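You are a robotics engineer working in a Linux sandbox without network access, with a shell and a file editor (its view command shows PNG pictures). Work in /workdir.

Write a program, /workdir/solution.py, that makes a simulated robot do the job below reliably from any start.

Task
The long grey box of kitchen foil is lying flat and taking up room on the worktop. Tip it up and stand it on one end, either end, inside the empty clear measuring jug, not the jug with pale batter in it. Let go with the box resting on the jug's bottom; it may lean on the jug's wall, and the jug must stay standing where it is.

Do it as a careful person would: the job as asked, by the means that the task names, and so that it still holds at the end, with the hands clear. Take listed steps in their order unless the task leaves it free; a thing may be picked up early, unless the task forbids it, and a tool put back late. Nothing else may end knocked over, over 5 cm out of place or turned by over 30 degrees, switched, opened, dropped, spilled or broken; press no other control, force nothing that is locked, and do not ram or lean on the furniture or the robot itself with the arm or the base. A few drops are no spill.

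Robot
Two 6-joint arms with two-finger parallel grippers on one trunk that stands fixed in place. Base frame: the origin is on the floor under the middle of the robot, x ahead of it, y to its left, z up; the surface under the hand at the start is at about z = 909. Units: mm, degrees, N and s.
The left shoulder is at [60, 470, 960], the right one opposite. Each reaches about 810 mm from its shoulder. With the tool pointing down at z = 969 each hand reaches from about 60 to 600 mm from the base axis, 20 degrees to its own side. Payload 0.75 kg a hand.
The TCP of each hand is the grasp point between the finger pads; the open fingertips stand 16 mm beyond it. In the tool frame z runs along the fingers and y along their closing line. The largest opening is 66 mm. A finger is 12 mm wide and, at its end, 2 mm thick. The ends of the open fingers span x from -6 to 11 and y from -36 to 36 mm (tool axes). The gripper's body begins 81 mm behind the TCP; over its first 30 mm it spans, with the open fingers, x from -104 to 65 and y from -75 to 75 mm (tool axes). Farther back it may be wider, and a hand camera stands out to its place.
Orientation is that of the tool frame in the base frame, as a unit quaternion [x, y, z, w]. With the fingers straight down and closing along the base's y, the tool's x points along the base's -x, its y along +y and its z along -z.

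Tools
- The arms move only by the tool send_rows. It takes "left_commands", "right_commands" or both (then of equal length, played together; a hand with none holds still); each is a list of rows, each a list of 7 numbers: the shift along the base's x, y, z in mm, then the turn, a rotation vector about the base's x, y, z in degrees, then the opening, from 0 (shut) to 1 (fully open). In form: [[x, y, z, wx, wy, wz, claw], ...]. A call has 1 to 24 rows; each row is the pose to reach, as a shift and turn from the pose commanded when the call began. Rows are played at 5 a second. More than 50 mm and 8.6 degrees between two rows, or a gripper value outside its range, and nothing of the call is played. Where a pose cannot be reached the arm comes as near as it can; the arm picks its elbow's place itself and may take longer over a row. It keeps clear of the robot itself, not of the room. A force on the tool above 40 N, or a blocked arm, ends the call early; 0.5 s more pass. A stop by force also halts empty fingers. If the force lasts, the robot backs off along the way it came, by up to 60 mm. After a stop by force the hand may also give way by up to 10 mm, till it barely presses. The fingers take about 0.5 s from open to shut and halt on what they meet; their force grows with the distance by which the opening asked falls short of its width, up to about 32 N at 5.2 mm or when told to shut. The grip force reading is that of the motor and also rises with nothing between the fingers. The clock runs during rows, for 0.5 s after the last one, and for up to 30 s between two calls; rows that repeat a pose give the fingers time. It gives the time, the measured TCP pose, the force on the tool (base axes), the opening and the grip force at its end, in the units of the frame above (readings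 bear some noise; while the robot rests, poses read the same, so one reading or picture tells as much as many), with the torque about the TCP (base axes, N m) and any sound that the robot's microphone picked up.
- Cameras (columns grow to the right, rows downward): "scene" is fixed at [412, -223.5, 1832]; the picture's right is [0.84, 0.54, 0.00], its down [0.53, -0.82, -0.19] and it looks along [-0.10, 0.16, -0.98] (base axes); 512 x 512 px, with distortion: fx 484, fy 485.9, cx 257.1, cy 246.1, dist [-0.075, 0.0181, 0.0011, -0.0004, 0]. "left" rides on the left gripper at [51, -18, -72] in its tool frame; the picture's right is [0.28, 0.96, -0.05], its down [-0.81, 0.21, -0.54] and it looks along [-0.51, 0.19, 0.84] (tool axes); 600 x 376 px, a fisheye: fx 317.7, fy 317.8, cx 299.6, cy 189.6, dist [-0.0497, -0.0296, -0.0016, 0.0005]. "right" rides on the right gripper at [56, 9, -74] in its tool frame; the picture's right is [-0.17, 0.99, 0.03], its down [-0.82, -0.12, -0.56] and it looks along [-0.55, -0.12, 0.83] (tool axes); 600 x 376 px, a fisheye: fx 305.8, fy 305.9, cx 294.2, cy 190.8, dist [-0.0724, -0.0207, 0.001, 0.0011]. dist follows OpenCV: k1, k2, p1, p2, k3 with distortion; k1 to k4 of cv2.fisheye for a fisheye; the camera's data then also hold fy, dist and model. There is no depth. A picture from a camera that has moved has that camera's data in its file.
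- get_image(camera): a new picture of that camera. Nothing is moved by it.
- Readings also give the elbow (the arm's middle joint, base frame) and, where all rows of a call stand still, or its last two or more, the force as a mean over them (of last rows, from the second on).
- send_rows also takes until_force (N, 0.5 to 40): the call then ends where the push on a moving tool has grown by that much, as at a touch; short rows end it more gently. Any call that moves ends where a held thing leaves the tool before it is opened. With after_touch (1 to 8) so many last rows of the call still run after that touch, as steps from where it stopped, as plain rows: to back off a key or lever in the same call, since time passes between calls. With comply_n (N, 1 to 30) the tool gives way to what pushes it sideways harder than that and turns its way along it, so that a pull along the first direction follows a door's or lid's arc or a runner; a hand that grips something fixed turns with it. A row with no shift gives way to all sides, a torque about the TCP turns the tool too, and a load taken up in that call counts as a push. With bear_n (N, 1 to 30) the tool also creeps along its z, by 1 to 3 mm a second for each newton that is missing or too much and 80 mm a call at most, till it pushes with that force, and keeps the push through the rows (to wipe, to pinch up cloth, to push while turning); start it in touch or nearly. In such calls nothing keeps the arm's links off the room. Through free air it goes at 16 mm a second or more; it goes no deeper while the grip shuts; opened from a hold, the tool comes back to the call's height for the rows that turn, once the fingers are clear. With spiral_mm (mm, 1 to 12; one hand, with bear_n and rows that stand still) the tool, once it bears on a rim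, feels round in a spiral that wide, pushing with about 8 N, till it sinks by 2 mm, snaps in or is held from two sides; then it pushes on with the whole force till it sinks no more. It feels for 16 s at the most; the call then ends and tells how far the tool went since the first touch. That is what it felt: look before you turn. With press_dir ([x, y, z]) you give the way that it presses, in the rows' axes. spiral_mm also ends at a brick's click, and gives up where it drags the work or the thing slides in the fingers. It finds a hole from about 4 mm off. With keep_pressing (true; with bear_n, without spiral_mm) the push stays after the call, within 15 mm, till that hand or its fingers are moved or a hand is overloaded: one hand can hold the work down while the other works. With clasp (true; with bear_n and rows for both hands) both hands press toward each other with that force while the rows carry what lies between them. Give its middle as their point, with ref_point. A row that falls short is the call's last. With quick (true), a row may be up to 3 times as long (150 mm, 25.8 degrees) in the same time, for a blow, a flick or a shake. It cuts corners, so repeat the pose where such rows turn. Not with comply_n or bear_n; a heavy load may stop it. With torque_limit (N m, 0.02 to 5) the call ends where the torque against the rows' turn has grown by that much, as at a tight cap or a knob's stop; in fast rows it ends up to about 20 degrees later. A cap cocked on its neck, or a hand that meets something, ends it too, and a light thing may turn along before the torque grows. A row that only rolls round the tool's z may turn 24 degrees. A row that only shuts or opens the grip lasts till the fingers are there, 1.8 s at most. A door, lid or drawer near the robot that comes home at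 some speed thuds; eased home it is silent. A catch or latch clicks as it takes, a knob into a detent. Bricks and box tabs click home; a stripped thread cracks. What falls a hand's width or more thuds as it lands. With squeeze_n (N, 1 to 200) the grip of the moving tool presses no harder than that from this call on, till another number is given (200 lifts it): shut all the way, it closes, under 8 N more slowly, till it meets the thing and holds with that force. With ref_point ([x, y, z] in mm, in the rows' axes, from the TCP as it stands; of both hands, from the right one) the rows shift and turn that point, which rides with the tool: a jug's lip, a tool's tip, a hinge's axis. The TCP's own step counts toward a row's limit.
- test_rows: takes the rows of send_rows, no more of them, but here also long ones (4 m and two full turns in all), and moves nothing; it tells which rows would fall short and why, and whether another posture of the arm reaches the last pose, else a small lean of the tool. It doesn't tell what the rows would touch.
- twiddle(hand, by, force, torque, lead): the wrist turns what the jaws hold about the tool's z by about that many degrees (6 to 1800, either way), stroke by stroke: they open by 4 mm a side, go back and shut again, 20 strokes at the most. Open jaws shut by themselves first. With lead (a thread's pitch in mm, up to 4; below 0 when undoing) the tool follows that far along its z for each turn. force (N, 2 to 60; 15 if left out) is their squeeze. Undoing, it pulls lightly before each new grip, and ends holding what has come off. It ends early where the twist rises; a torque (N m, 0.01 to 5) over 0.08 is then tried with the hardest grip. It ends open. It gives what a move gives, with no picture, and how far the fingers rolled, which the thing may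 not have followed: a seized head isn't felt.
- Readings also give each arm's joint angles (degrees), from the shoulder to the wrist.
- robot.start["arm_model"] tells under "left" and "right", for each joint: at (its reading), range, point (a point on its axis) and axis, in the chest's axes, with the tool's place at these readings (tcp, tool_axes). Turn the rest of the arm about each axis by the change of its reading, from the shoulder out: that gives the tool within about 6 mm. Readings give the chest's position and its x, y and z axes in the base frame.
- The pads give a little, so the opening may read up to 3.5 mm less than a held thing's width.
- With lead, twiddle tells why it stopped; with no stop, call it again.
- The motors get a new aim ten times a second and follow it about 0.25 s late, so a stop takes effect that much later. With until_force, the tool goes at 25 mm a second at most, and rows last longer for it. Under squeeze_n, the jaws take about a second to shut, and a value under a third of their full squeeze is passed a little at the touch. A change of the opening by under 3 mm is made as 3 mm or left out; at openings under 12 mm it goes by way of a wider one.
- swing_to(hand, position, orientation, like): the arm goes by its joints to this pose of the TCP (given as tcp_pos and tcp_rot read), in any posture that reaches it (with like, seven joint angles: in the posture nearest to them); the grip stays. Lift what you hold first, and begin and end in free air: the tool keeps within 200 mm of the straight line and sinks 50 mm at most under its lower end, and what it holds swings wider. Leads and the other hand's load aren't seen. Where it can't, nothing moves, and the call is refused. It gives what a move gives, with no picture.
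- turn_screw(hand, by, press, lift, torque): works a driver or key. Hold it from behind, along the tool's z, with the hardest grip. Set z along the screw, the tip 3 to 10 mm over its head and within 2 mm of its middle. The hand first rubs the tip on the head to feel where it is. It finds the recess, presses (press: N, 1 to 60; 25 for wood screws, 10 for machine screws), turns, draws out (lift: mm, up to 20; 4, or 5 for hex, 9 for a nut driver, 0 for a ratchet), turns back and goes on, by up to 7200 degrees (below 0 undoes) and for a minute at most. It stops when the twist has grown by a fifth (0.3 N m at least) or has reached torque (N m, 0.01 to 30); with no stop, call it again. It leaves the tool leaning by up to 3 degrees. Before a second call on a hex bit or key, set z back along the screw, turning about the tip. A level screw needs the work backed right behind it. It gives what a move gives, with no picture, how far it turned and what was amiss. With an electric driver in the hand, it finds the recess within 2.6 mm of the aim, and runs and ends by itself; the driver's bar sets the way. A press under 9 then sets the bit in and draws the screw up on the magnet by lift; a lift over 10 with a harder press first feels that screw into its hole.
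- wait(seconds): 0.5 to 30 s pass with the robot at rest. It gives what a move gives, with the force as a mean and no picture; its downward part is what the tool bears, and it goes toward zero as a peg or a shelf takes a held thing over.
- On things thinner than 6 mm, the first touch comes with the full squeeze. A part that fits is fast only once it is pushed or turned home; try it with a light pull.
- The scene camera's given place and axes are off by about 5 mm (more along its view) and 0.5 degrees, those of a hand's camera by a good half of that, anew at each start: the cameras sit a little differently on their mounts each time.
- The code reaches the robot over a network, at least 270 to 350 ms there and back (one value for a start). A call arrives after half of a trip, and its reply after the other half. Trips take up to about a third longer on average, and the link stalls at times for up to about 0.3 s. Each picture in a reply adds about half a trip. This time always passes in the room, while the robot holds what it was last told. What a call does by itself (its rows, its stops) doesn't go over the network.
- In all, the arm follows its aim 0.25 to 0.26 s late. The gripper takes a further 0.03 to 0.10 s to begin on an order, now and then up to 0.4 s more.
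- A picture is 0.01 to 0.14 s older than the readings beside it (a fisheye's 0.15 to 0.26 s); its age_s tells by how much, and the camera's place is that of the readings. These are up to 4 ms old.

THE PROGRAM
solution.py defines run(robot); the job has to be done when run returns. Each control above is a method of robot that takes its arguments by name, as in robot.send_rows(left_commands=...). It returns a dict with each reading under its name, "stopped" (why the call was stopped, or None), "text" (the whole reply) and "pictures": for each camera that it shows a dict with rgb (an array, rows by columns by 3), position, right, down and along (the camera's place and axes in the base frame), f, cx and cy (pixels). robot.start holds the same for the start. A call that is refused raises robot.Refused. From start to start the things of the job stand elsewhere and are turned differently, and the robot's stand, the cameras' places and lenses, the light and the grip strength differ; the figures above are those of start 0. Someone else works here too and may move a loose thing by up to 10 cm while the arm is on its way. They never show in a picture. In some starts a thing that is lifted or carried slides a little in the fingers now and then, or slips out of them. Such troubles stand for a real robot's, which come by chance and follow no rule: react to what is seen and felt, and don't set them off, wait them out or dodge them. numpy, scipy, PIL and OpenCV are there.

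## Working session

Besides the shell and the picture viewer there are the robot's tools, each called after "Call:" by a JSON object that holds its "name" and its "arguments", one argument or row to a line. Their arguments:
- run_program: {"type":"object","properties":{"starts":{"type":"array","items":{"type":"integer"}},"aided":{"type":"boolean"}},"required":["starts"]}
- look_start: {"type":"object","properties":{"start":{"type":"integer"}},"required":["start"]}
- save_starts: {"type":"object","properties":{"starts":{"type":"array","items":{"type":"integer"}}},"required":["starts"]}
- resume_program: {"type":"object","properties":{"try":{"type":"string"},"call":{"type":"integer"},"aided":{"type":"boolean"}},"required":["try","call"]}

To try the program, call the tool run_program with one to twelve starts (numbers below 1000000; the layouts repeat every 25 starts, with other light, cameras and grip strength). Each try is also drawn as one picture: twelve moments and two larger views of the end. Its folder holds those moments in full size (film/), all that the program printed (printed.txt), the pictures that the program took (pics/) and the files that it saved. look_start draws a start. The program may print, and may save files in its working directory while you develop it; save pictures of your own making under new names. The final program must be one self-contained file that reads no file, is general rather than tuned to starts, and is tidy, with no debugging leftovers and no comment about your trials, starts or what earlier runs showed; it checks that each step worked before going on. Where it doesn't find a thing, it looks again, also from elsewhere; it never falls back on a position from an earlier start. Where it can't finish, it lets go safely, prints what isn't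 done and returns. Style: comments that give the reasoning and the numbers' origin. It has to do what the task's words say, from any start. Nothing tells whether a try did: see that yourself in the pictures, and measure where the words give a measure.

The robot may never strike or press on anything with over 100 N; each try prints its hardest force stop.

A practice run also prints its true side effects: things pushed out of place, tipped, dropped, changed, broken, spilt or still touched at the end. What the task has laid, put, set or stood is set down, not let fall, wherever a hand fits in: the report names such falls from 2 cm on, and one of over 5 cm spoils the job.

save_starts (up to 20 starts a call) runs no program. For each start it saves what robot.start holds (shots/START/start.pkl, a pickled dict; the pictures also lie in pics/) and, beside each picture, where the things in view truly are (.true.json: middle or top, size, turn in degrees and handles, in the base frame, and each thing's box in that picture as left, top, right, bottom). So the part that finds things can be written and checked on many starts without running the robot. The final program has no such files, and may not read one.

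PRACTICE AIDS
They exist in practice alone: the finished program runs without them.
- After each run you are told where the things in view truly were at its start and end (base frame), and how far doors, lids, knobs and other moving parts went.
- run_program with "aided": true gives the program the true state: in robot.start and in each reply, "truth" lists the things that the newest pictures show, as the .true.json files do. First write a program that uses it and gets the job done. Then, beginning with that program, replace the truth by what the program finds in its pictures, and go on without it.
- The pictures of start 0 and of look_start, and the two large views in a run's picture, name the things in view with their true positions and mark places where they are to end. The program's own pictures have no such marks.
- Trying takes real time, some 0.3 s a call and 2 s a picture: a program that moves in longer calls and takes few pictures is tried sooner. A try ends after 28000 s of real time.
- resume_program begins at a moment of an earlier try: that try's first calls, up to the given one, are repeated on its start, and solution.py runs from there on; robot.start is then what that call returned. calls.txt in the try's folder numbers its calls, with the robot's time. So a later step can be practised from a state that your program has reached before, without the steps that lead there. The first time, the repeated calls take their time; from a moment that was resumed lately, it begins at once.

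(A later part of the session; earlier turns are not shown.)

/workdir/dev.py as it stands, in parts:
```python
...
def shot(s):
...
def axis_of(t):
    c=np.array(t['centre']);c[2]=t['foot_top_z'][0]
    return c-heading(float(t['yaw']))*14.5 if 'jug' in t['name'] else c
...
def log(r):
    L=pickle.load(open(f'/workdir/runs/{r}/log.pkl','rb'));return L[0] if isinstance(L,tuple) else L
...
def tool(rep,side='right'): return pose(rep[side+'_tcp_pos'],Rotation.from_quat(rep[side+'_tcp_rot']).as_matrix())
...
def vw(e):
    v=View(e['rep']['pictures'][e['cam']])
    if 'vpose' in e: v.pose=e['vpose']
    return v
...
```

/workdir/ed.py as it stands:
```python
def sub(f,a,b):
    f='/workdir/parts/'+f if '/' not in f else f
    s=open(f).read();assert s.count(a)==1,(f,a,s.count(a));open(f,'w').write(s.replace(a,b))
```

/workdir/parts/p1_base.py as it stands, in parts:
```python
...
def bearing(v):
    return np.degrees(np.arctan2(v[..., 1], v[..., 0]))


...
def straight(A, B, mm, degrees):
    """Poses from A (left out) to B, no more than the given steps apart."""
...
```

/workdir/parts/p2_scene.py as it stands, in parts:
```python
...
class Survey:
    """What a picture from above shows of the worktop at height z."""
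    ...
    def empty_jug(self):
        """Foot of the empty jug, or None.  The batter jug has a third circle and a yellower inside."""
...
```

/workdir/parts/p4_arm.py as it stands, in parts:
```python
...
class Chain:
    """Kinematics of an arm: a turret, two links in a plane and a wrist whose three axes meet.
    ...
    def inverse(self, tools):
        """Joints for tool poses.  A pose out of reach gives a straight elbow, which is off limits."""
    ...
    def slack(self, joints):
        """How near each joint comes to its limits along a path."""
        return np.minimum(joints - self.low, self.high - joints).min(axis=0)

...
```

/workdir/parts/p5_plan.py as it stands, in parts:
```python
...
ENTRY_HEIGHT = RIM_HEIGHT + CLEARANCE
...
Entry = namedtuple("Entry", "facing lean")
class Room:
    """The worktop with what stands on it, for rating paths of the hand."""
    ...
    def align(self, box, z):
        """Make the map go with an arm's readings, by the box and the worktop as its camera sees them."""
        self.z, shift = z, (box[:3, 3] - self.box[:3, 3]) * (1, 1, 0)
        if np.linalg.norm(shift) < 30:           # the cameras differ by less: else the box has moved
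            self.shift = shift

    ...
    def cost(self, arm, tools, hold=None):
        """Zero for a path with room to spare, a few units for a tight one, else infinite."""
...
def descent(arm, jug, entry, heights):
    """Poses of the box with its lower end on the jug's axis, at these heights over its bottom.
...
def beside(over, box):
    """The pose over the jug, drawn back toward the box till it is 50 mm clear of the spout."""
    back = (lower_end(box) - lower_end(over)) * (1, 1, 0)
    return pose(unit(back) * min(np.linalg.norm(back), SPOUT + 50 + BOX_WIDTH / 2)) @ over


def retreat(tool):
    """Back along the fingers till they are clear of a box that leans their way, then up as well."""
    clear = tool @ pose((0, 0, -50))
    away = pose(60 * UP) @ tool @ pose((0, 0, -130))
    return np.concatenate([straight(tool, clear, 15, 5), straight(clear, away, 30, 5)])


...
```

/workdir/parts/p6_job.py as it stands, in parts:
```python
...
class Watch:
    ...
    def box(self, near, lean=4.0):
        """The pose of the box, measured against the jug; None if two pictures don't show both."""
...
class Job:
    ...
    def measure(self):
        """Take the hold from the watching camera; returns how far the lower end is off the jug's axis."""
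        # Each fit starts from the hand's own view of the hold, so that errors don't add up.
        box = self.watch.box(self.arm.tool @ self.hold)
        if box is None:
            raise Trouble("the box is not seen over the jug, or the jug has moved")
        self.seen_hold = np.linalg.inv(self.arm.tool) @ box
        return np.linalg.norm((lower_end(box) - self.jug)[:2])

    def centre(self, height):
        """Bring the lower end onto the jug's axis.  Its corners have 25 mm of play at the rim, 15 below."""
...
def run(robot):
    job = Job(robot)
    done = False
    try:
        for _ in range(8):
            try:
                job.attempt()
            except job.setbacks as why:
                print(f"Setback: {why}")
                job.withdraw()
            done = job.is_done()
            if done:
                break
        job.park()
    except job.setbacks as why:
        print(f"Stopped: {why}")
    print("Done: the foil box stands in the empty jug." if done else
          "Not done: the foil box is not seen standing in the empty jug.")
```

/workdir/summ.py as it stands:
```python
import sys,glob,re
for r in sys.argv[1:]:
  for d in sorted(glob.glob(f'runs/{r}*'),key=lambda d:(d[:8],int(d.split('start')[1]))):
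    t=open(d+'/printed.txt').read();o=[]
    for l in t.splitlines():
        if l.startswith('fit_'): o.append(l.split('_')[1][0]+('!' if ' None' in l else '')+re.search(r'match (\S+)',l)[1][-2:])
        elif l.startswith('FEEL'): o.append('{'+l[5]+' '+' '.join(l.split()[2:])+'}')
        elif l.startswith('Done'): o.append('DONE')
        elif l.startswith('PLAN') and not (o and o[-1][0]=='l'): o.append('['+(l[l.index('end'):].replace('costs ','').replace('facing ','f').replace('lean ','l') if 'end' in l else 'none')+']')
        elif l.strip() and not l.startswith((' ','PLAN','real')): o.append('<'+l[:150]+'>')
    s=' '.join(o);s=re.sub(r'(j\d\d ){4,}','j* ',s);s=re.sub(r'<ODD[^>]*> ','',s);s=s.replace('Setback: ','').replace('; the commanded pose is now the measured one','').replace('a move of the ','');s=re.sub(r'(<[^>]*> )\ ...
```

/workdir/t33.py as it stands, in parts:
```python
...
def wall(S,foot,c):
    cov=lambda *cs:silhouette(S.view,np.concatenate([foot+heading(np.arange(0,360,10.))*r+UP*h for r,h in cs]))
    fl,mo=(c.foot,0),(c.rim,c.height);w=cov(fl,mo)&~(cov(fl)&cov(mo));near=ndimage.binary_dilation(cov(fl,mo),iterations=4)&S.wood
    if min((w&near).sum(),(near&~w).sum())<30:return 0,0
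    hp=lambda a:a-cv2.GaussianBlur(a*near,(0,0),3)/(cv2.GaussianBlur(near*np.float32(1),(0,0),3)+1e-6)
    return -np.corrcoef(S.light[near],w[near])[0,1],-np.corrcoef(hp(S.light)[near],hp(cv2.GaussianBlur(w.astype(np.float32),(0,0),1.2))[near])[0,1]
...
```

Call:
{"name": "run_program", "arguments": {
  "starts": [465,252,58,437,304,40,127,83],
  "aided": true
}}

```text
start 465: the program ran to its end; ended at 156 s after 92 calls; force stops 0; side effects: none; picture: runs/028_start465/film.png
truly, at the start (base frame, mm): kitchen foil box middle [509.0, -239.0, 933.0], turned 91.0 degrees; measuring jug top [488.0, 68.0, 914.0], turned 96.0 degrees; measuring jug middle [486.0, 83.0, 983.0], turned 96.0 degrees; dessert spoon middle [658.0, 147.0, 916.0], turned 97.0 degrees; tumbler middle [689.0, -184.0, 960.0], turned 84.0 degrees; orange half middle [669.0, 71.0, 928.0], turned 101.0 degrees; stock cubes box middle [560.0, -483.0, 935.0], turned 96.0 degrees; rice bowl middle [615.0, 284.0, 936.0], turned 127.0 degrees; batter jug middle [704.0, -341.0, 983.0], turned -84.0 degrees
truly, at the end (base frame, mm): kitchen foil box middle [489.0, 71.0, 1034.0], turned 113.0 degrees; measuring jug top [488.0, 68.0, 914.0], turned 96.0 degrees; empty drink can middle [351.0, -882.0, 969.0], turned 136.0 degrees; stock cubes box middle [560.0, -483.0, 935.0], turned 96.0 degrees; empty drink can middle [261.0, -892.0, 969.0], turned 96.0 degrees; cereal bowl middle [654.0, 479.0, 942.0], turned 96.0 degrees; rice bowl middle [615.0, 284.0, 936.0], turned 127.0 degrees
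truly, parts that move: waffle iron switch slides from 0 (shut) to 2 (open) mm: -0 at the start, -0 to -0 on the way, -0 at the end; waffle iron lid turns from 0 (shut) to 102 (open) degrees: -0 at the start, -0 to -0 on the way, -0 at the end; preparation unit top drawer slides from 0 (shut) to 420 (open) mm: 0 at the start, 0 to 0 on the way, 0 at the end

start 252: the program ran to its end; ended at 179 s after 103 calls; force stops 0; side effects: none; picture: runs/028_start252/film.png
truly, at the start (base frame, mm): kitchen foil box middle [426.0, -270.0, 936.0], turned 71.0 degrees; measuring jug top [474.0, 26.0, 918.0], turned 84.0 degrees; measuring jug middle [475.0, 41.0, 986.0], turned 84.0 degrees; orange half middle [587.0, -108.0, 931.0], turned 47.0 degrees; stock cubes box middle [406.0, -511.0, 939.0], turned 108.0 degrees; tumbler middle [609.0, -274.0, 962.0], turned 35.0 degrees; dessert spoon middle [650.0, 127.0, 920.0], turned 72.0 degrees; batter jug middle [594.0, -420.0, 986.0], turned -96.0 degrees; orange half middle [670.0, -23.0, 931.0], turned 114.0 degrees
truly, at the end (base frame, mm): kitchen foil box middle [473.0, 28.0, 1038.0], turned -101.0 degrees; measuring jug top [474.0, 26.0, 918.0], turned 84.0 degrees; stock cubes box middle [406.0, -511.0, 939.0], turned 108.0 degrees; batter jug middle [594.0, -420.0, 986.0], turned -96.0 degrees; empty drink can middle [131.0, -871.0, 969.0], turned 124.0 degrees; side plate middle [594.0, -692.0, 925.0], turned 84.0 degrees; empty drink can middle [42.0, -861.0, 969.0], turned 84.0 degrees; strawberry middle [528.0, -885.0, 935.0], turned 55.0 degrees; rice bowl middle [646.0, 253.0, 939.0], turned 100.0 degrees
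truly, parts that move: waffle iron switch slides from 0 (shut) to 2 (open) mm: -0 at the start, -0 to -0 on the way, -0 at the end; bowl cupboard left door turns from 0 (shut) to 100 (open) degrees: 0 at the start, 0 to 0 on the way, 0 at the end; waffle iron lid turns from 0 (shut) to 102 (open) degrees: -0 at the start, -0 to -0 on the way, -0 at the end; citrus press lever turns from 0 (shut) to 75 (open) degrees: 74.9 at the start, 74.9 to 74.9 on the way, 74.9 at the end; coffee mill crank turns from 0 (shut) to 360 (open) degrees: -0 at the start, -0 to -0 on the way, -0 at the end; preparation unit top drawer slides from 0 (shut) to 420 (open) mm: 0 at the start, 0 to 0 on the way, 0 at the end

start 58: the program ran to its end; ended at 185 s after 105 calls; force stops 0; side effects: none; picture: runs/028_start58/film.png
truly, at the start (base frame, mm): kitchen foil box middle [483.0, -174.0, 926.0], turned 106.0 degrees; measuring jug top [453.0, 131.0, 907.0], turned 94.0 degrees; measuring jug middle [452.0, 146.0, 976.0], turned 94.0 degrees; tumbler middle [588.0, -122.0, 952.0], turned 130.0 degrees; stock cubes box middle [492.0, -422.0, 928.0], turned 94.0 degrees; dessert spoon middle [592.0, 231.0, 909.0], turned 69.0 degrees; batter jug middle [651.0, -286.0, 976.0], turned -86.0 degrees; orange half middle [632.0, 131.0, 921.0], turned 63.0 degrees; orange half middle [659.0, 46.0, 921.0], turned 66.0 degrees; rice bowl middle [583.0, 348.0, 929.0], turned 122.0 degrees
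truly, at the end (base frame, mm): kitchen foil box middle [453.0, 134.0, 1027.0], turned 103.0 degrees; measuring jug top [453.0, 131.0, 907.0], turned 94.0 degrees; empty drink can middle [275.0, -812.0, 965.0], turned 134.0 degrees; empty drink can middle [185.0, -818.0, 965.0], turned 94.0 degrees; stock cubes box middle [492.0, -422.0, 928.0], turned 94.0 degrees; rice bowl middle [583.0, 348.0, 929.0], turned 122.0 degrees; cereal bowl middle [637.0, 534.0, 935.0], turned 94.0 degrees; measuring jug middle [452.0, 146.0, 976.0], turned 94.0 degrees; dessert spoon middle [592.0, 231.0, 909.0], turned 69.0 degrees
truly, parts that move: waffle iron switch slides from 0 (shut) to 2 (open) mm: -0 at the start, -0 to -0 on the way, -0 at the end; waffle iron lid turns from 0 (shut) to 102 (open) degrees: -0 at the start, -0 to -0 on the way, -0 at the end; preparation unit top drawer slides from 0 (shut) to 420 (open) mm: 0 at the start, 0 to 0 on the way, 0 at the end

start 437: the program ran to its end; ended at 151 s after 86 calls; force stops 0; side effects: none; picture: runs/028_start437/film.png
truly, at the start (base frame, mm): kitchen foil box middle [467.0, -183.0, 937.0], turned 73.0 degrees; measuring jug top [476.0, 125.0, 918.0], turned 90.0 degrees; empty drink can middle [242.0, -807.0, 970.0], turned 130.0 degrees; empty drink can middle [152.0, -807.0, 970.0], turned 90.0 degrees; measuring jug middle [476.0, 139.0, 987.0], turned 90.0 degrees; bread bin lid middle [263.0, -1021.0, 1031.0], turned to -0.0 degrees (shut 0.0, open 78.0); orange half middle [593.0, -4.0, 932.0], turned 92.0 degrees; dessert spoon middle [602.0, 242.0, 920.0], turned 97.0 degrees; stock cubes box middle [480.0, -413.0, 939.0], turned 137.0 degrees; orange half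 middle [664.0, 126.0, 932.0], turned 42.0 degrees; strawberry middle [638.0, -774.0, 935.0], turned 62.0 degrees
truly, at the end (base frame, mm): kitchen foil box middle [477.0, 125.0, 1038.0], turned 33.0 degrees; measuring jug top [476.0, 125.0, 918.0], turned 90.0 degrees; empty drink can middle [242.0, -807.0, 970.0], turned 130.0 degrees; stock cubes box middle [480.0, -413.0, 939.0], turned 137.0 degrees; empty drink can middle [152.0, -807.0, 970.0], turned 90.0 degrees; rice bowl middle [605.0, 378.0, 939.0], turned 116.0 degrees; measuring jug middle [476.0, 139.0, 987.0], turned 90.0 degrees; dessert spoon middle [602.0, 242.0, 920.0], turned 97.0 degrees; cereal bowl middle [683.0, 516.0, 946.0], turned 90.0 degrees; strawberry middle [638.0, -774.0, 935.0], turned 62.0 degrees; side plate middle [680.0, -574.0, 926.0], turned 90.0 degrees
truly, parts that move: bread bin lid turns from 0 (shut) to 78 (open) degrees: -0 at the start, -0 to -0 on the way, -0 at the end; waffle iron switch slides from 0 (shut) to 2 (open) mm: -0 at the start, -0 to -0 on the way, -0 at the end; waffle iron lid turns from 0 (shut) to 102 (open) degrees: -0 at the start, -0 to -0 on the way, -0 at the end; preparation unit top drawer slides from 0 (shut) to 420 (open) mm: 0 at the start, 0 to 0 on the way, 0 at the end

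start 304: the program ran to its end; ended at 160 s after 96 calls; force stops 0; side effects: none; picture: runs/028_start304/film.png
truly, at the start (base frame, mm): kitchen foil box middle [460.0, -142.0, 936.0], turned 95.0 degrees; measuring jug top [444.0, 149.0, 918.0], turned 95.0 degrees; measuring jug middle [443.0, 164.0, 986.0], turned 95.0 degrees; orange half middle [563.0, 120.0, 931.0], turned 89.0 degrees; dessert spoon middle [603.0, 229.0, 920.0], turned 81.0 degrees; stock cubes box middle [489.0, -393.0, 939.0], turned 99.0 degrees; orange half middle [643.0, 61.0, 931.0], turned 97.0 degrees; tumbler middle [651.0, -57.0, 967.0], turned 50.0 degrees; rice bowl middle [549.0, 378.0, 939.0], turned 50.0 degrees; batter jug middle [654.0, -263.0, 986.0], turned -85.0 degrees
truly, at the end (base frame, mm): kitchen foil box middle [445.0, 147.0, 1038.0], turned -142.0 degrees; measuring jug top [444.0, 149.0, 918.0], turned 95.0 degrees; empty drink can middle [293.0, -799.0, 975.0], turned 135.0 degrees; empty drink can middle [203.0, -808.0, 975.0], turned 95.0 degrees; rice bowl middle [549.0, 378.0, 939.0], turned 50.0 degrees; stock cubes box middle [489.0, -393.0, 939.0], turned 99.0 degrees; cereal bowl middle [617.0, 557.0, 946.0], turned 95.0 degrees; measuring jug middle [443.0, 164.0, 986.0], turned 95.0 degrees; dessert spoon middle [603.0, 229.0, 920.0], turned 81.0 degrees; preparation unit top drawer middle [472.0, 382.0, 766.0], slid to 0.0 (shut 0.0, open 420.0)
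truly, parts that move: preparation unit top drawer slides from 0 (shut) to 420 (open) mm: 0 at the start, 0 to 0 on the way, 0 at the end; waffle iron switch slides from 0 (shut) to 2 (open) mm: -0 at the start, -0 to -0 on the way, -0 at the end; waffle iron lid turns from 0 (shut) to 102 (open) degrees: -0 at the start, -0 to -0 on the way, -0 at the end; bowl cupboard left door turns from 0 (shut) to 100 (open) degrees: 0 at the start, 0 to 0 on the way, 0 at the end

start 40: the program ran to its end; ended at 143 s after 86 calls; force stops 0; side effects: none; picture: runs/028_start40/film.png
truly, at the start (base frame, mm): kitchen foil box middle [509.0, -239.0, 933.0], turned 91.0 degrees; measuring jug top [488.0, 68.0, 914.0], turned 96.0 degrees; empty drink can middle [261.0, -892.0, 969.0], turned 96.0 degrees; empty drink can middle [351.0, -882.0, 969.0], turned 136.0 degrees; measuring jug middle [486.0, 83.0, 983.0], turned 96.0 degrees; bread bin lid middle [394.0, -1092.0, 1029.0], turned to -0.0 degrees (shut 0.0, open 78.0); dessert spoon middle [658.0, 147.0, 916.0], turned 97.0 degrees; stock cubes box middle [560.0, -483.0, 935.0], turned 96.0 degrees; rice bowl middle [615.0, 284.0, 936.0], turned 127.0 degrees; orange half middle [669.0, 71.0, 928.0], turned 101.0 degrees
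truly, at the end (base frame, mm): kitchen foil box middle [488.0, 69.0, 1034.0], turned -157.0 degrees; stock cubes box middle [560.0, -483.0, 935.0], turned 96.0 degrees; empty drink can middle [351.0, -882.0, 969.0], turned 136.0 degrees; empty drink can middle [261.0, -892.0, 969.0], turned 96.0 degrees; cereal bowl middle [654.0, 479.0, 942.0], turned 96.0 degrees; rice bowl middle [615.0, 284.0, 936.0], turned 127.0 degrees
truly, parts that move: bread bin lid turns from 0 (shut) to 78 (open) degrees: -0 at the start, -0 to -0 on the way, -0 at the end; waffle iron switch slides from 0 (shut) to 2 (open) mm: -0 at the start, -0 to -0 on the way, -0 at the end; waffle iron lid turns from 0 (shut) to 102 (open) degrees: -0 at the start, -0 to -0 on the way, -0 at the end; preparation unit top drawer slides from 0 (shut) to 420 (open) mm: 0 at the start, 0 to 0 on the way, 0 at the end

start 127: the program ran to its end; ended at 134 s after 80 calls; force stops 0; side effects: none; picture: runs/028_start127/film.png
truly, at the start (base frame, mm): kitchen foil box middle [426.0, -270.0, 936.0], turned 71.0 degrees; measuring jug top [474.0, 26.0, 918.0], turned 84.0 degrees; stock cubes box middle [406.0, -511.0, 939.0], turned 108.0 degrees; tumbler middle [609.0, -274.0, 962.0], turned 35.0 degrees; batter jug middle [594.0, -420.0, 986.0], turned -96.0 degrees; orange half middle [587.0, -108.0, 931.0], turned 47.0 degrees; measuring jug middle [475.0, 41.0, 986.0], turned 84.0 degrees; rice bowl middle [646.0, 253.0, 939.0], turned 100.0 degrees; cereal bowl middle [726.0, 390.0, 945.0], turned 84.0 degrees; preparation unit top drawer middle [548.0, 248.0, 766.0], slid to 0.0 (shut 0.0, open 420.0); dessert spoon middle [650.0, 127.0, 920.0], turned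 72.0 degrees; orange half middle [670.0, -23.0, 931.0], turned 114.0 degrees
truly, at the end (base frame, mm): kitchen foil box middle [474.0, 29.0, 1038.0], turned -66.0 degrees; measuring jug top [474.0, 26.0, 918.0], turned 84.0 degrees; stock cubes box middle [406.0, -511.0, 939.0], turned 108.0 degrees; batter jug middle [594.0, -420.0, 986.0], turned -96.0 degrees; empty drink can middle [131.0, -871.0, 969.0], turned 124.0 degrees; side plate middle [594.0, -692.0, 925.0], turned 84.0 degrees; empty drink can middle [42.0, -861.0, 969.0], turned 84.0 degrees; strawberry middle [528.0, -885.0, 935.0], turned 55.0 degrees; rice bowl middle [646.0, 253.0, 939.0], turned 100.0 degrees
truly, parts that move: preparation unit top drawer slides from 0 (shut) to 420 (open) mm: 0 at the start, 0 to 0 on the way, 0 at the end; waffle iron switch slides from 0 (shut) to 2 (open) mm: -0 at the start, -0 to -0 on the way, -0 at the end; waffle iron lid turns from 0 (shut) to 102 (open) degrees: -0 at the start, -0 to -0 on the way, -0 at the end; citrus press lever turns from 0 (shut) to 75 (open) degrees: 74.9 at the start, 74.9 to 74.9 on the way, 74.9 at the end

start 83: the program ran to its end; ended at 315 s after 180 calls; force stops 0; side effects: none; picture: runs/028_start83/film.png
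truly, at the start (base frame, mm): kitchen foil box middle [483.0, -174.0, 926.0], turned 106.0 degrees; measuring jug top [453.0, 131.0, 907.0], turned 94.0 degrees; empty drink can middle [274.0, -812.0, 965.0], turned 134.0 degrees; empty drink can middle [185.0, -818.0, 965.0], turned 94.0 degrees; measuring jug middle [452.0, 146.0, 976.0], turned 94.0 degrees; bread bin lid middle [308.0, -1022.0, 1026.0], turned to -0.0 degrees (shut 0.0, open 78.0); dessert spoon middle [592.0, 231.0, 909.0], turned 69.0 degrees; strawberry middle [668.0, -756.0, 924.0], turned 65.0 degrees; stock cubes box middle [492.0, -422.0, 928.0], turned 94.0 degrees; orange half middle [632.0, 131.0, 921.0], turned 63.0 degrees; bread bin middle [313.0, -1092.0, 1001.0], turned -176.0 degrees; strawberry middle [697.0, -787.0, 924.0], turned -178.0 degrees; saucer middle [692.0, -765.0, 915.0], turned 94.0 degrees; strawberry middle [709.0, -750.0, 924.0], turned -58.0 degrees; tumbler middle [588.0, -122.0, 952.0], turned 130.0 degrees; rice bowl middle [583.0, 347.0, 929.0], turned 122.0 degrees
truly, at the end (base frame, mm): kitchen foil box middle [445.0, 132.0, 1027.0], turned -45.0 degrees; measuring jug top [453.0, 131.0, 907.0], turned 94.0 degrees; empty drink can middle [274.0, -812.0, 965.0], turned 134.0 degrees; empty drink can middle [185.0, -818.0, 965.0], turned 94.0 degrees; stock cubes box middle [492.0, -422.0, 928.0], turned 94.0 degrees; rice bowl middle [583.0, 347.0, 929.0], turned 122.0 degrees; cereal bowl middle [637.0, 534.0, 935.0], turned 94.0 degrees; measuring jug middle [452.0, 146.0, 976.0], turned 94.0 degrees; dessert spoon middle [592.0, 231.0, 909.0], turned 69.0 degrees
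truly, parts that move: bread bin lid turns from 0 (shut) to 78 (open) degrees: -0 at the start, -0 to -0 on the way, -0 at the end; waffle iron lid turns from 0 (shut) to 102 (open) degrees: -0 at the start, -0 to -0 on the way, -0 at the end; bowl cupboard left door turns from 0 (shut) to 100 (open) degrees: 0 at the start, 0 to 0 on the way, 0 at the end; waffle iron switch slides from 0 (shut) to 2 (open) mm: -0 at the start, -0 to -0 on the way, -0 at the end; preparation unit top drawer slides from 0 (shut) to 420 (open) mm: 0 at the start, 0 to 0 on the way, 0 at the end
```

```bash
cd /workdir; python summ.py 028; for s in 83; do echo $s; grep -h "pic .* scene" runs/028_start$s/printed.txt; done
```

```text
028_start40 <PUSH (51.5, 45, 150)> [end -88 s 100 tilt 0 0.0 2.9 0.0 FETCH] l92 l89 {F 8 8 8 11} [end -88 s 100 tilt -8 2.9 2.9 0.0 FETCH] l93 l93 {F 9 9 8 9} [end -92 s 70 tilt 10 0.0 0.0 0.3 f23 l12] l94 l92 l92 {F 8 8 7 11} h88 j50 h94 u49 u50 {F 9 8 10 7 10} u45 {T 9 7 -1 0} u46 DONE
028_start58 <PUSH (np.float64(14.219784256118881), -60, 130)> [end 108 s 80 tilt 0 0.0 0.9 0.0 FETCH] l95 l95 {F 9 9 9 6} [end 104 s 70 tilt 0 3.1 3.1 2.2 f78 l12] l95 l95 {F 8 10 8 9} [end 104 s 20 tilt 0 0.6 0.6 0.0 FETCH] l95 l96 l96 {F 10 9 7 9} [end -76 s 70 tilt 0 0.0 0.0 0.7 f38 l12] l95 l94 {F 9 7 8 8} h92 j58 h95 u55 u59 {F 12 13 3 9} u52 {T 9 7 0 0} u49 DONE
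028_start83 <PUSH (50.7, -45, 70)> [end 104 s 20 tilt 0 0.0 1.0 0.0 FETCH] l96 l97 l96 {F 8 10 8 8} [end 104 s 20 tilt 0 0.5 0.8 0.0 FETCH] l96 l97 l97 {F 9 9 8 10} [end 104 s 70 tilt 0 0.0 0.0 0.5 f76 l12] l94 l94 {F 9 9 10} h88 j64 h92 u60 <the box can't be brought into the jug as it is held> u!10 u!09 [end 104 s 70 tilt 0 0.0 0.0 0.5 f76 l12] l94 l95 {F 8 7 9 9} <right arm ended early (stopped in row 6 (right hand): the held thing left the tool)> [end 104 s 70 tilt 0 0.0 0.0 0.5 f76 l12] l96 l95 {F 10 7 8 9} <right arm ended early (stopped in row 8 (right hand): the held thing left the tool)> [end 104 s 70 tilt 0 0.0 0.0 0.5 f76 l12] l96 l95 {F 5 10 8 7} <right arm ended early (stopped in row 12 (right hand): the held thing left the tool> [end -76 s 70 tilt 0 0.0 0.0 0.6 f36 l12] l95 l96 l95 {F 8 11 7 7} h93 j61 h97 u58 u63 {F 10 8 9 7} u54 {T 7 8 -1 0} u55 DONE
028_start127 <PUSH (51.1, 0, 110)> [end 72 s 80 tilt 0 0.1 1.3 0.0 FETCH] l95 l94 {F 7 7 9 8} [end 72 s 100 tilt 0 0.2 1.9 0.0 FETCH] l94 l78 <the box is no longer where it was> [end -108 s 70 tilt 0 0.5 1.1 0.2 f12 l6] l93 l93 l93 {F 10 8 9 9} h88 j50 h93 u55 u56 {F 10 6 7 12} u46 {T 9 9 5 1 1} u39 DONE
028_start252 <PUSH (51.1, 0, 110)> [end 72 s 100 tilt 0 0.1 1.7 0.0 FETCH] l95 l!95 <the box is no longer where it was> [end -104 s -80 tilt 0 0.0 2.5 0.0 FETCH] l95 l94 l94 {F 9 7 10 10} [end 72 s 100 tilt 0 0.3 1.4 0.0 FETCH] l94 l94 {F 7 8 10 8} [end 76 s 70 tilt 0 0.1 0.1 0.5 f70 l0] l94 l91 {F 10 8 9 9} h84 j63 h87 u57 u58 {F 10 11 9 9} u58 {T 8 9 3 -0 0} u53 DONE
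028_start304 <PUSH (51.3, 45, 130)> [end -84 s 80 tilt 0 0.0 0.9 0.0 FETCH] l95 l95 {F 9 8 10 8} [end -84 s 80 tilt 0 0.1 0.8 0.0 FETCH] l93 l93 {F 8 9 8 9} [end -84 s 70 tilt 0 0.2 0.2 0.7 f38 l12] l95 l!95 <the box is no longer where it was> [end -84 s 70 tilt 0 0.0 0.7 0.4 f38 l12] l95 l95 {F 9 9 7 10} h91 j50 h94 u59 u66 {F 10 7 8 10} u49 {T 8 7 2 -0} u51 DONE
028_start437 <PUSH (51.1, 0, 110)> [end -108 s 0 tilt 0 0.0 2.3 0.0 FETCH] l96 l96 {F 9 8 9 9} [end -108 s -40 tilt 20 1.8 1.8 0.0 FETCH] l94 l95 {F 7 9 7 10} [end -104 s -40 tilt 10 0.2 0.2 0.0 FETCH] l95 l94 l94 {F 7 10 8 7} h91 j52 h90 u48 u53 {F 6 11 8 9} u46 {T 12 3 0 0} u49 DONE
028_start465 <PUSH (51.5, 45, 150)> [end -88 s 100 tilt 0 0.0 3.0 0.0 FETCH] l94 l90 {F 8 9 8 9} [end -88 s 100 tilt 0 2.6 2.6 0.0 FETCH] l92 l90 l92 l88 {F 4 9 9 9} [end -92 s 70 tilt 10 0.0 0.0 0.3 f24 l12] l95 l92 {F 11 9 7 9} h90 j59 h93 u47 u49 {F 8 11 5 9 8} u54 {T 13 1 0} u46 DONE
83
  pic 0 scene ([483.0, -174.0, 926.0], 106.0, 0, [903.0, 948.0])
  pic 19 scene ([533.0, -222.0, 926.0], 105.0, 0, [903.0, 948.0])
  pic 38 scene ([465.0, -223.0, 926.0], 105.0, 0, [903.0, 948.0])
  pic 55 scene ([452.0, -188.0, 1063.0], 32.0, 88, [941.0, 1185.0])
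  pic 66 scene ([463.0, -221.0, 926.0], 105.0, 0, [903.0, 948.0])
  pic 71 scene ([463.0, -221.0, 926.0], 105.0, 0, [903.0, 948.0])
  pic 87 scene ([456.0, -204.0, 926.0], 105.0, 0, [903.0, 948.0])
  pic 103 scene ([442.0, -166.0, 926.0], 104.0, 0, [903.0, 948.0])
  pic 120 scene ([425.0, -97.0, 926.0], 104.0, 0, [903.0, 948.0])
  pic 141 scene ([378.0, 16.0, 1049.0], 139.0, 87, [927.0, 1171.0])
  pic 166 scene ([445.0, 132.0, 1027.0], -45.0, 90, [907.0, 1147.0])
```

```bash
cd /workdir && awk '/pic 38 scene/,/pic 103 scene/' runs/028_start83/printed.txt | grep -v "^    err" | cut -c1-170
```

```text
  pic 38 scene ([465.0, -223.0, 926.0], 105.0, 0, [903.0, 948.0])
PLAN right [ 470.  -226.   932.5] jug [460. 122. 910.] t 0.8 end 104 s 70 tilt 0 costs 0.0 0.0 0.5 facing 76 lean 12
  swing_to r n0 t76.6 [452.4, -160.3, 1119.8] [ 38.2  15.9  59.7   0.2  83.9 114.3] F [-14.1, -12.7, -11.2] w 65.8  
  send_rows r n4 t78.2 [453.2, -157.7, 1045.8] [ 38.6  20.1  66.2  -0.4  81.1 114.7] F [2.8, 0.8, 6.0] w 65.8  
  pic 40 right ([465.0, -223.0, 926.0], 105.0, 0, [903.0, 948.0])
fit_lying_box [ 472.3 -223.3  913.1] [ -0.   -0.  108.3] match 0.94 t 0.4
PLAN right [ 472.3 -223.3  913.1] jug [460.  122.  890.6] t 0.1 end 108 s 70 tilt 0 costs 0.0 0.0 0.4 facing 76 lean 12
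  send_rows r n3 t80.7 [451.1, -156.3, 1007.2] [ 38.6  21.8  70.7   0.3  77.4 109.9] F [-5.2, -4.4, 0.8] w 65.8  
  send_rows r n3 t82.2 [449.5, -156.5, 973.7] [ 38.9  24.8  71.9  -0.3  76.8 110.8] F [3.6, 0.9, 6.6] w 65.8  
  pic 44 right ([465.0, -223.0, 926.0], 105.0, 0, [903.0, 948.0])
fit_lying_box [ 472.  -225.6  914.3] [ -0.   -0.  108.6] match 0.94 t 0.4
PLAN right [ 472.  -225.6  914.3] jug [460.  122.  891.8] t 0.2 end 108 s 70 tilt 0 costs 0.0 0.0 0.5 facing 76 lean 12
  send_rows r n2 t84.7 [448.4, -159.1, 965.0] [ 38.6  25.1  73.    0.2  76.3 109.9] F [-1.7, -0.7, 3.9] w 65.8  
  send_rows r n2 t85.9 [450.2, -159.7, 956.1] [ 38.5  26.5  72.4   0.1  76.8 109.8] F [-16.5, -12.5, -5.4] w 65.8  
  send_rows r n2 t87.2 [451.2, -160.5, 947.6] [ 38.5  27.8  72.   -0.3  77.1 110.2] F [-15.7, -13.4, -4.8] w 65.8  
  send_rows r n2 t88.5 [450.1, -159.0, 936.8] [ 38.5  28.7  72.4   0.3  76.5 109.7] F [-4.5, -4.6, 1.7] w 65.8  
FEEL False 9 9 10
  send_rows r n2 t89.7 [449.4, -159.7, 919.6] [ 38.6  31.1  71.8  -0.1  77.2 109.9] F [-15.7, -13.0, -2.7] w 65.8  
  send_rows r n3 t92.3 [450.3, -159.2, 919.3] [ 38.7  31.3  71.5  -0.3  77.3 110. ] F [-12.7, -10.7, 0.3] w 43.8  
  pic 51 right ([466.0, -223.0, 926.0], 105.0, 0, [903.0, 948.0])
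  send_rows r n19 t97.8 [451.8, -174.1, 1121.1] [ 14.2  11.7 101.8  96.5  74.4  65.7] F [1.4, 2.0, 4.9] w 43.8  
  pic 53 right ([452.0, -188.0, 1063.0], 32.0, 88, [942.0, 1185.0])
fit_held_box [ 0.  -2.2  1.3] [-0.4 -3.7  0.1] match 0.88 t 2.0
  pic 55 scene ([452.0, -188.0, 1063.0], 32.0, 88, [941.0, 1185.0])
  swing_to l n0 t102.9 [280.2, 283.3, 1190.0] [ 24.8 -31.7 102.8  23.4  76.7 -19.1] F [7.3, -2.0, 7.9] w 66.0  
  wait r n0 t105.2 [451.8, -174.1, 1121.0] [ 14.2  11.7 101.8  96.6  74.4  65.7] F [2.5, 2.0, 4.5] w 43.8  
  pic 56 left ([452.0, -188.0, 1063.0], 31.0, 88, [941.0, 1185.0])
fit_jug [ -8.8 -13.3  15.4] [-2.4 -0.8 -1.5] match 0.64 t 0.6
  send_rows r n9 t109.1 [433.1, -61.2, 1261.7] [ 33.8   7.8  89.8 117.9  48.6  60.9] F [-12.9, -10.0, -6.6] w 43.8  
  pic 59 right ([440.0, -60.0, 1204.0], -105.0, 103, [1082.0, 1326.0])
fit_held_box [ 0.1  0.  -0.2] [-0.3  0.2 -0. ] match 0.92 t 1.8
  send_rows r n7 t113.6 [440.0, 84.9, 1260.3] [ 47.3  29.2  57.4 112.8  31.6  67.7] F [-15.0, -18.4, -7.1] w 43.8  
  pic 62 left ([447.0, 86.0, 1202.0], -103.0, 102, [1079.0, 1324.0])
fit_upright_box [  3.2 -25.9  -5.3] [ 1.2  3.  -1.4] match 0.60 t 0.9
Setback: the box can't be brought into the jug as it is held
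  send_rows r n24 t120.8 [437.2, -128.1, 1058.6] [27.  15.5 81.5 45.9 68.8 90.6] F [-16.0, -8.3, -8.0] w 43.8  
  send_rows r n10 t123.6 [446.7, -157.0, 920.0] [ 38.8  30.9  72.    0.4  77.2 109.6] F [-17.0, -14.8, -4.0] w 43.8  
  send_rows r n3 t125.3 [446.8, -157.2, 920.0] [ 38.9  30.9  72.    0.1  77.2 109.8] F [-13.6, -12.5, -2.2] w 65.8  
  send_rows r n7 t127.6 [445.9, -157.1, 1031.0] [ 38.9  18.9  70.8   0.4  77.8 109.7] F [-0.3, 0.2, -8.3] w 65.8  
  swing_to r n0 t130.1 [307.8, -584.3, 1165.9] [-24.7 -28.8 100.   -0.1  84.8   0.2] F [9.8, -3.6, 9.6] w 65.8  
  pic 66 scene ([463.0, -221.0, 926.0], 105.0, 0, [903.0, 948.0])
  pic 67 left ([463.0, -221.0, 926.0], 105.0, 0, [903.0, 948.0])
fit_upright_box None match 0.10 t 1.3
  pic 69 left ([463.0, -221.0, 926.0], 105.0, 0, [903.0, 948.0])
fit_upright_box None match 0.09 t 1.8
  swing_to l n0 t136.4 [326.7, 467.3, 1166.5] [  0.2 -30.2 100.9   0.4  84.7  -0.5] F [-7.7, -0.8, -11.2] w 66.0  
  pic 71 scene ([463.0, -221.0, 926.0], 105.0, 0, [903.0, 948.0])
PLAN right [ 470.  -230.   932.5] jug [460. 122. 910.] t 0.3 end 104 s 70 tilt 0 costs 0.0 0.0 0.5 facing 76 lean 12
  swing_to r n0 t141.0 [452.3, -164.1, 1119.3] [ 37.9  15.2  60.8   0.1  83.4 113.7] F [-15.0, -12.5, -11.4] w 65.8  
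  send_rows r n4 t142.6 [453.1, -162.6, 1045.8] [ 38.1  19.4  67.2  -0.1  80.8 114.4] F [2.6, 1.8, 6.1] w 65.8  
  pic 73 right ([463.0, -221.0, 926.0], 105.0, 0, [903.0, 948.0])
fit_lying_box [ 470.8 -221.7  913.2] [ -0.   -0.  108.5] match 0.94 t 0.5
PLAN right [ 470.8 -221.7  913.2] jug [460.  122.  890.7] t 0.1 end 108 s 70 tilt 0 costs 0.0 0.0 0.3 facing 76 lean 12
  send_rows r n3 t145.2 [449.6, -154.9, 1005.3] [ 39.   21.6  71.2   0.   76.9 110.2] F [-4.2, -3.9, 0.8] w 65.8  
  send_rows r n3 t146.6 [448.9, -154.6, 974.2] [ 39.   24.9  71.7   0.   76.9 110.5] F [2.8, 1.5, 4.8] w 65.8  
  pic 77 right ([463.0, -221.0, 926.0], 105.0, 0, [903.0, 948.0])
fit_lying_box [ 469.5 -223.7  914.2] [ -0.   -0.  108.9] match 0.95 t 0.5
PLAN right [ 469.5 -223.7  914.2] jug [460.  122.  891.7] t 0.1 end 108 s 70 tilt 0 costs 0.0 0.0 0.3 facing 76 lean 12
  send_rows r n2 t149.1 [445.4, -157.4, 964.8] [ 39.   25.   73.1   0.   76.5 110.2] F [3.4, 3.3, 6.5] w 65.8  
  send_rows r n2 t150.4 [446.5, -156.8, 957.8] [ 39.   26.1  72.8   0.   76.6 110. ] F [-15.0, -12.1, -5.3] w 65.8  
  send_rows r n2 t151.6 [447.9, -158.4, 950.6] [ 38.8  27.   72.7   0.   76.6 109.8] F [-5.8, -3.3, 2.2] w 65.8  
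  send_rows r n2 t152.8 [447.9, -157.0, 941.5] [ 38.9  28.   72.8   0.   76.2 110.3] F [-1.4, -2.6, 2.9] w 65.8  
  send_rows r n2 t154.1 [445.8, -158.4, 932.9] [ 38.9  29.   72.8   0.   76.9 110.1] F [-12.1, -10.2, -1.3] w 65.8  
FEEL False 8 7 9 9
  send_rows r n2 t155.3 [447.1, -157.1, 918.6] [ 38.9  31.   72.2   0.   76.8 109.9] F [-15.7, -13.7, -1.6] w 65.6  
  send_rows r n3 t158.0 [447.5, -156.7, 918.5] [ 39.   31.1  71.9   0.   76.9 109.8] F [-14.7, -13.1, -0.6] w 43.8  
  pic 85 right ([464.0, -221.0, 926.0], 105.0, 0, [903.0, 948.0])
  send_rows r n19 t161.0 [436.2, -129.2, 1002.1] [ 33.3  21.   76.1  24.4  71.7 100.3] F [3.8, 1.6, 2.2] w 20.8 stopped in row 6 (right hand): the held thing left the too
ODD ['time: 161.0', "right joints allow a turn about the tool's z of: [70.0, -270.0]", 'stopped in row 6 (right hand): the held thing left the tool; the commanded pose is
Setback: a move of the right arm ended early (stopped in row 6 (right hand): the held thing left the tool; the commanded pose is now the measured one)
  send_rows r n3 t162.8 [436.2, -129.2, 1002.1] [ 33.3  21.   76.1  24.4  71.7 100.3] F [3.3, 1.6, 1.5] w 65.6  
  send_rows r n10 t165.7 [445.9, -183.9, 1178.8] [ 26.7  26.5  32.1  26.1 109.8 110.9] F [-23.0, -10.8, -18.1] w 65.6  
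  swing_to r n0 t168.1 [306.9, -583.3, 1166.3] [-24.9 -28.7  99.7   0.3  85.4   0.2] F [9.1, -3.2, 10.5] w 65.6  
  pic 87 scene ([456.0, -204.0, 926.0], 105.0, 0, [903.0, 948.0])
PLAN right [ 462.  -210.   932.5] jug [460. 122. 910.] t 0.3 end 104 s 70 tilt 0 costs 0.0 0.0 0.5 facing 76 lean 12
  swing_to r n0 t172.8 [444.1, -144.4, 1119.4] [ 40.3  17.1  57.9   0.   84.9 116.1] F [-11.6, -11.3, -8.9] w 65.6  
  send_rows r n4 t174.4 [444.9, -143.6, 1046.5] [ 40.3  20.7  65.1   0.   81.5 116.4] F [3.5, 0.7, 7.0] w 65.6  
  pic 89 right ([456.0, -204.0, 926.0], 105.0, 0, [903.0, 948.0])
fit_lying_box [ 462.  -204.4  912.9] [ -0.   -0.  108.1] match 0.96 t 0.5
PLAN right [ 462.  -204.4  912.9] jug [460.  122.  890.4] t 0.1 end 108 s 70 tilt 0 costs 0.0 0.0 0.3 facing 76 lean 12
  send_rows r n3 t177.0 [440.3, -136.7, 1005.2] [ 41.2  22.8  69.5   0.   77.7 113.1] F [-7.2, -7.0, -2.2] w 65.6  
  send_rows r n3 t178.5 [440.8, -136.4, 972.6] [ 41.2  26.3  69.8   0.   77.7 113.1] F [-5.1, -4.4, 0.1] w 65.6  
  pic 93 right ([456.0, -204.0, 926.0], 105.0, 0, [903.0, 948.0])
fit_lying_box [ 462.1 -206.6  914.2] [ -0.   -0.  108.4] match 0.95 t 0.5
PLAN right [ 462.1 -206.6  914.2] jug [460.  122.  891.7] t 0.1 end 108 s 70 tilt 0 costs 0.0 0.0 0.4 facing 76 lean 12
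  send_rows r n2 t180.9 [441.1, -139.8, 967.4] [ 40.9  26.3  70.6   0.   77.3 112.3] F [-0.8, 0.9, 4.5] w 65.6  
  send_rows r n2 t182.2 [439.2, -141.7, 958.0] [ 40.9  27.   71.3   0.1  77.3 112.8] F [-4.3, -3.1, 2.3] w 65.6  
  send_rows r n2 t183.4 [440.8, -140.8, 950.7] [ 40.9  28.2  70.6  -0.2  77.5 112.6] F [-15.4, -12.3, -4.4] w 65.6  
  send_rows r n2 t184.6 [440.2, -139.2, 943.5] [ 41.   29.3  70.3   0.1  77.7 112.3] F [-3.4, -3.4, 1.7] w 65.6  
  send_rows r n2 t185.9 [439.0, -140.2, 933.7] [ 41.   30.1  70.7   0.1  77.5 112.6] F [2.2, 2.8, 6.9] w 65.6  
FEEL False 10 7 8 9
  send_rows r n2 t187.1 [439.4, -141.1, 918.6] [ 41.   31.8  70.7  -0.2  77.3 112.6] F [-13.3, -12.0, 0.0] w 65.6  
  send_rows r n3 t189.8 [442.7, -139.7, 918.3] [ 40.9  32.3  69.9  -0.3  77.4 112.5] F [-3.2, -2.9, 0.9] w 44.0  
  pic 101 right ([458.0, -203.0, 926.0], 105.0, 0, [903.0, 948.0])
  send_rows r n19 t193.4 [427.6, -110.1, 1030.8] [32.7 18.8 77.4 34.  69.6 98.6] F [-4.2, -2.8, -3.3] w 13.6 stopped in row 8 (right hand): the held thing left the tool; 
ODD ['time: 193.4', "right joints allow a turn about the tool's z of: [70.0, -270.0]", 'stopped in row 8 (right hand): the held thing left the tool; the commanded pose is
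Setback: a move of the right arm ended early (stopped in row 8 (right hand): the held thing left the tool; the commanded pose is now the measured one)
  send_rows r n3 t195.5 [427.6, -110.1, 1030.8] [32.7 18.8 77.4 34.  69.6 98.6] F [-4.0, -3.3, -2.3] w 65.6  
  send_rows r n10 t198.4 [440.1, -183.1, 1196.5] [ 23.4  21.   41.2  35.2 103.  110.5] F [-22.0, -8.2, -18.1] w 65.6  
  swing_to r n0 t200.8 [307.0, -583.4, 1166.2] [-24.9 -28.6  99.6   0.3  85.6   0.1] F [9.6, -2.7, 10.6] w 65.6  
  pic 103 scene ([442.0, -166.0, 926.0], 104.0, 0, [903.0, 948.0])
```

```bash
cd /workdir && cat > t46.py <<'E'
from dev import *
L=log('028_start83');d=L[0]['rep'];S=Survey(vw(L[39]),910.);b=S.box();j=S.empty_jug();room=Room(S,j,b,9)
e=[e for e in L[39:] if e['kind']=='fit_lying_box'][1];j[2]=e['out'][2,3]-22.5;room.align(e['out'],j[2])
e=next(e for e in L[39:] if e['kind']=='fit_upright_box');arm=Chain(d,'right');t=tool(e['rep']);hold=np.linalg.inv(t)@e['out'];print(j,room.shift,hold)
grasp=np.linalg.inv(hold)
for aside, lean in product((-28, -20, 20, 28), (6, 12, 18, 24)):
    entry = Entry(bearing(j - arm.shoulder) + aside, lean)
    boxes = descent(arm, j, entry, np.linspace(ENTRY_HEIGHT, 0, 10))
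    before, down = beside(boxes[0], t @ hold) @ grasp, boxes @ grasp
    across = np.concatenate([t[None], straight(t, before, 25, 6), straight(before, down[0], 25, 6)])
    print(aside,lean,'%.1f %.1f %.1f'%(room.cost(arm,across,hold),room.cost(arm,down),room.cost(arm,retreat(down[-1]))),arm.slack(arm.inverse(across)),arm.inverse(down)[:,2],arm.inverse(down)[:,4].min().round())
E
python t46.py; python - <<'E'
from dev import *
for s in range(20):
    d,T=shot(s);a=axis_of(T['measuring jug']);print(s,a[:2],round(np.linalg.norm(a[:2]-(60,-470))),end=' | ')
E
```

```text
0 [422.   50.5] 634 | 1 [491.7  -9.5] 631 | 2 [473.5  26.6] 646 | 3 [426.3  36.5] 625 | 4 [444.3 149.6] 729 | 5 [511.7 114.5] 739 | 6 [458.7  73.6] 674 | 7 [467.8  69.6] 676 | 8 [453.  131.5] 719 | 9 [480.5 133.5] 736 | 10 [470.5  88.5] 693 | 11 [444.2  69.5] 662 | 12 [476.  124.5] 726 | 13 [438.7  52.5] 645 | 14 [468.7 -14.4] 612 | 15 [487.5  68.6] 688 | 16 [543.2 -13.4] 665 | 17 [504.2  -7.4] 641 | 18 [542.   87.5] 737 | 19 [535.2  13.5] 678 | Traceback (most recent call last):
  File "/workdir/t46.py", line 4, in <module>
    e=next(e for e in L[39:] if e['kind']=='fit_upright_box');arm=Chain(d,'right');t=tool(e['rep']);hold=np.linalg.inv(t)@e['out'];print(j,room.shift,hold)
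                                                                                     ~~~~^^^^^^^^^^
  File "/workdir/dev.py", line 27, in tool
    def tool(rep,side='right'): return pose(rep[side+'_tcp_pos'],Rotation.from_quat(rep[side+'_tcp_rot']).as_matrix())
                                            ~~~^^^^^^^^^^^^^^^^^
KeyError: 'right_tcp_pos'
```

```bash
cd /workdir && sed -i "s/t=tool(e\['rep'\]);/t=arm.forward(np.array([47.3,29.2,57.4,112.8,31.6,67.7]));/" t46.py && python t46.py
```

```text
[460.  122.  891.8] [ 2.   0.4 -0. ] [[  1.    0.    0.1 -69.7]
 [  0.1  -1.   -0.   12.7]
 [  0.1   0.1  -1.  -25.1]
 [  0.    0.    0.    1. ]]
-28 6 inf inf 2.1 [106.6  15.1 -18.8   8.2  -4.6  46.9] [11.2 11.2 16.3 26.5 31.7 35.4 38.1 40.2 42.7 45.6] 34.0
-28 12 inf inf 2.1 [106.3  25.5   4.1   1.3   1.5  79.1] [34.1 36.6 38.5 39.9 40.8 41.3 41.5 41.3 42.7 45.6] 34.0
-28 18 inf inf 2.1 [106.   31.8  19.3  -1.3   7.2 103.4] [49.3 49.4 49.1 48.5 47.5 46.2 44.5 42.3 42.7 45.6] 35.0
-28 24 inf inf 2.1 [105.8  35.2  27.4  -2.5  11.6 104.3] [59.3 58.3 56.9 55.2 53.1 50.5 47.3 43.4 42.7 45.6] 35.0
-20 6 inf inf 2.0 [108.8  20.9  -8.1  -4.1  -5.9  48.9] [21.9 30.4 35.8 39.8 43.  45.5 47.5 49.1 51.2 53.6] 24.0
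-20 12 inf inf 2.0 [108.5  31.2  14.7  -5.8   1.3  91.6] [44.7 46.5 47.9 48.9 49.6 50.1 50.2 50.  51.2 53.6] 25.0
-20 18 inf inf 2.0 [108.3  35.8  26.8  -6.3   8.1 104.3] [56.8 56.8 56.5 56.  55.2 54.1 52.7 50.9 51.2 53.6] 26.0
-20 24 inf inf 2.0 [108.2  37.8  27.4  -6.5  13.1 104.3] [65.5 64.6 63.4 61.9 60.  57.7 55.  51.7 51.2 53.6] 26.0
20 6 1.3 inf 3.7 [121.9  25.4   0.5  59.2  17.7  66.2] [30.5 36.3 40.7 44.1 46.9 49.2 51.1 52.6 54.5 56.7] 29.0
20 12 0.4 inf 3.7 [122.1  33.3  18.5  59.2  17.9  99.1] [48.5 50.1 51.4 52.4 53.  53.4 53.6 53.4 54.5 56.7] 30.0
20 18 0.3 inf 3.7 [122.3  37.4  27.4  46.7  19.6 104.3] [59.8 59.8 59.5 59.  58.2 57.2 55.9 54.2 54.5 56.7] 30.0
20 24 0.5 inf 3.7 [122.4  37.8  27.4  36.   19.6 104.3] [68.2 67.3 66.1 64.6 62.8 60.6 58.  55.  54.5 56.7] 31.0
28 6 inf inf inf [124.3  15.4 -18.8  59.2  19.6  56.1] [11.2 23.2 30.6 35.5 39.1 41.9 44.1 45.9 48.1 50.6] 39.0
28 12 0.7 inf inf [124.5  29.2  11.   59.2  19.6  89.9] [41.  42.9 44.5 45.6 46.4 46.9 47.  46.8 48.1 50.6] 39.0
28 18 0.3 inf inf [124.7  34.3  24.   56.7  19.6 104.3] [54.  54.  53.7 53.2 52.3 51.2 49.7 47.8 48.1 50.6] 40.0
28 24 0.6 inf inf [124.7  37.2  27.4  47.   19.6 104.3] [63.2 62.2 61.  59.3 57.4 55.  52.1 48.6 48.1 50.6] 40.0
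```

```bash
cd /workdir && python - <<'E'
from ed import sub
f='parts/p6_job.py'
sub(f,'''        self.seen_hold = np.linalg.inv(self.arm.tool) @ box
''','''        self.seen_hold = np.linalg.inv(self.arm.tool) @ box
        # The map goes with the readings, or their error could seem to put the hand into the jug's wall.
        self.room.shift = (self.arm.tool - box @ np.linalg.inv(self.hold))[:3, 3] * (1, 1, 0)
''')
sub(f,"for _ in range(8):","for _ in range(12):")
E
sed -i "s/^grasp=np.linalg.inv(hold)/h=[x for x in L[39:] if x['kind']=='fit_held_box'][1]['out'];room.shift=(t-e['out']@np.linalg.inv(h))[:3,3]*(1,1,0);print(room.shift);grasp=np.linalg.inv(hold)/" t46.py; python t46.py | cut -c1-24
grep -l "left the tool" runs/0{08,09,12,13,14,16,18,24,25,26,27,28}*/printed.txt | xargs grep -c "^Setback.*left the tool"; grep -h "^Setback.*left the tool" runs/0{08,09,12,13,14,16,18,24,25,26,27,28}*/printed.txt | grep -o "row [0-9]*" | tr '\n' ' '; ls -d runs/0{08,09,12,13,14,16,18,24,25,26,27,28}* | wc -l
```

```text
[460.  122.  891.8] [ 2.
 [  0.1  -1.   -0.   12.
 [  0.1   0.1  -1.  -25.
 [  0.    0.    0.    1.
[-12.   29.3   0. ]
-28 6 inf inf 1.5 [106.6
-28 12 inf 4.4 1.5 [106.
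-28 18 inf 3.9 1.5 [106.
-28 24 inf 3.9 1.5 [105.
-20 6 inf inf 1.1 [108.8
-20 12 inf 3.4 1.1 [108.
-20 18 inf 3.2 1.1 [108.
-20 24 inf 3.2 1.1 [108.
20 6 1.2 2.2 0.3 [121.9 
20 12 0.3 1.3 0.3 [122.1
20 18 0.2 1.2 0.3 [122.3
20 24 0.4 1.2 0.3 [122.4
28 6 inf inf 0.3 [124.3 
28 12 0.6 1.4 0.3 [124.5
28 18 0.3 1.1 0.3 [124.7
28 24 0.5 1.1 0.3 [124.7
runs/008_start8/printed.txt:0
runs/012_start27/printed.txt:1
runs/016_start42/printed.txt:2
runs/016_start55/printed.txt:1
runs/018_start13/printed.txt:1
runs/018_start79/printed.txt:1
runs/028_start83/printed.txt:3
row 6 row 7 row 6 row 5 row 5 row 5 row 6 row 8 row 12 114
```

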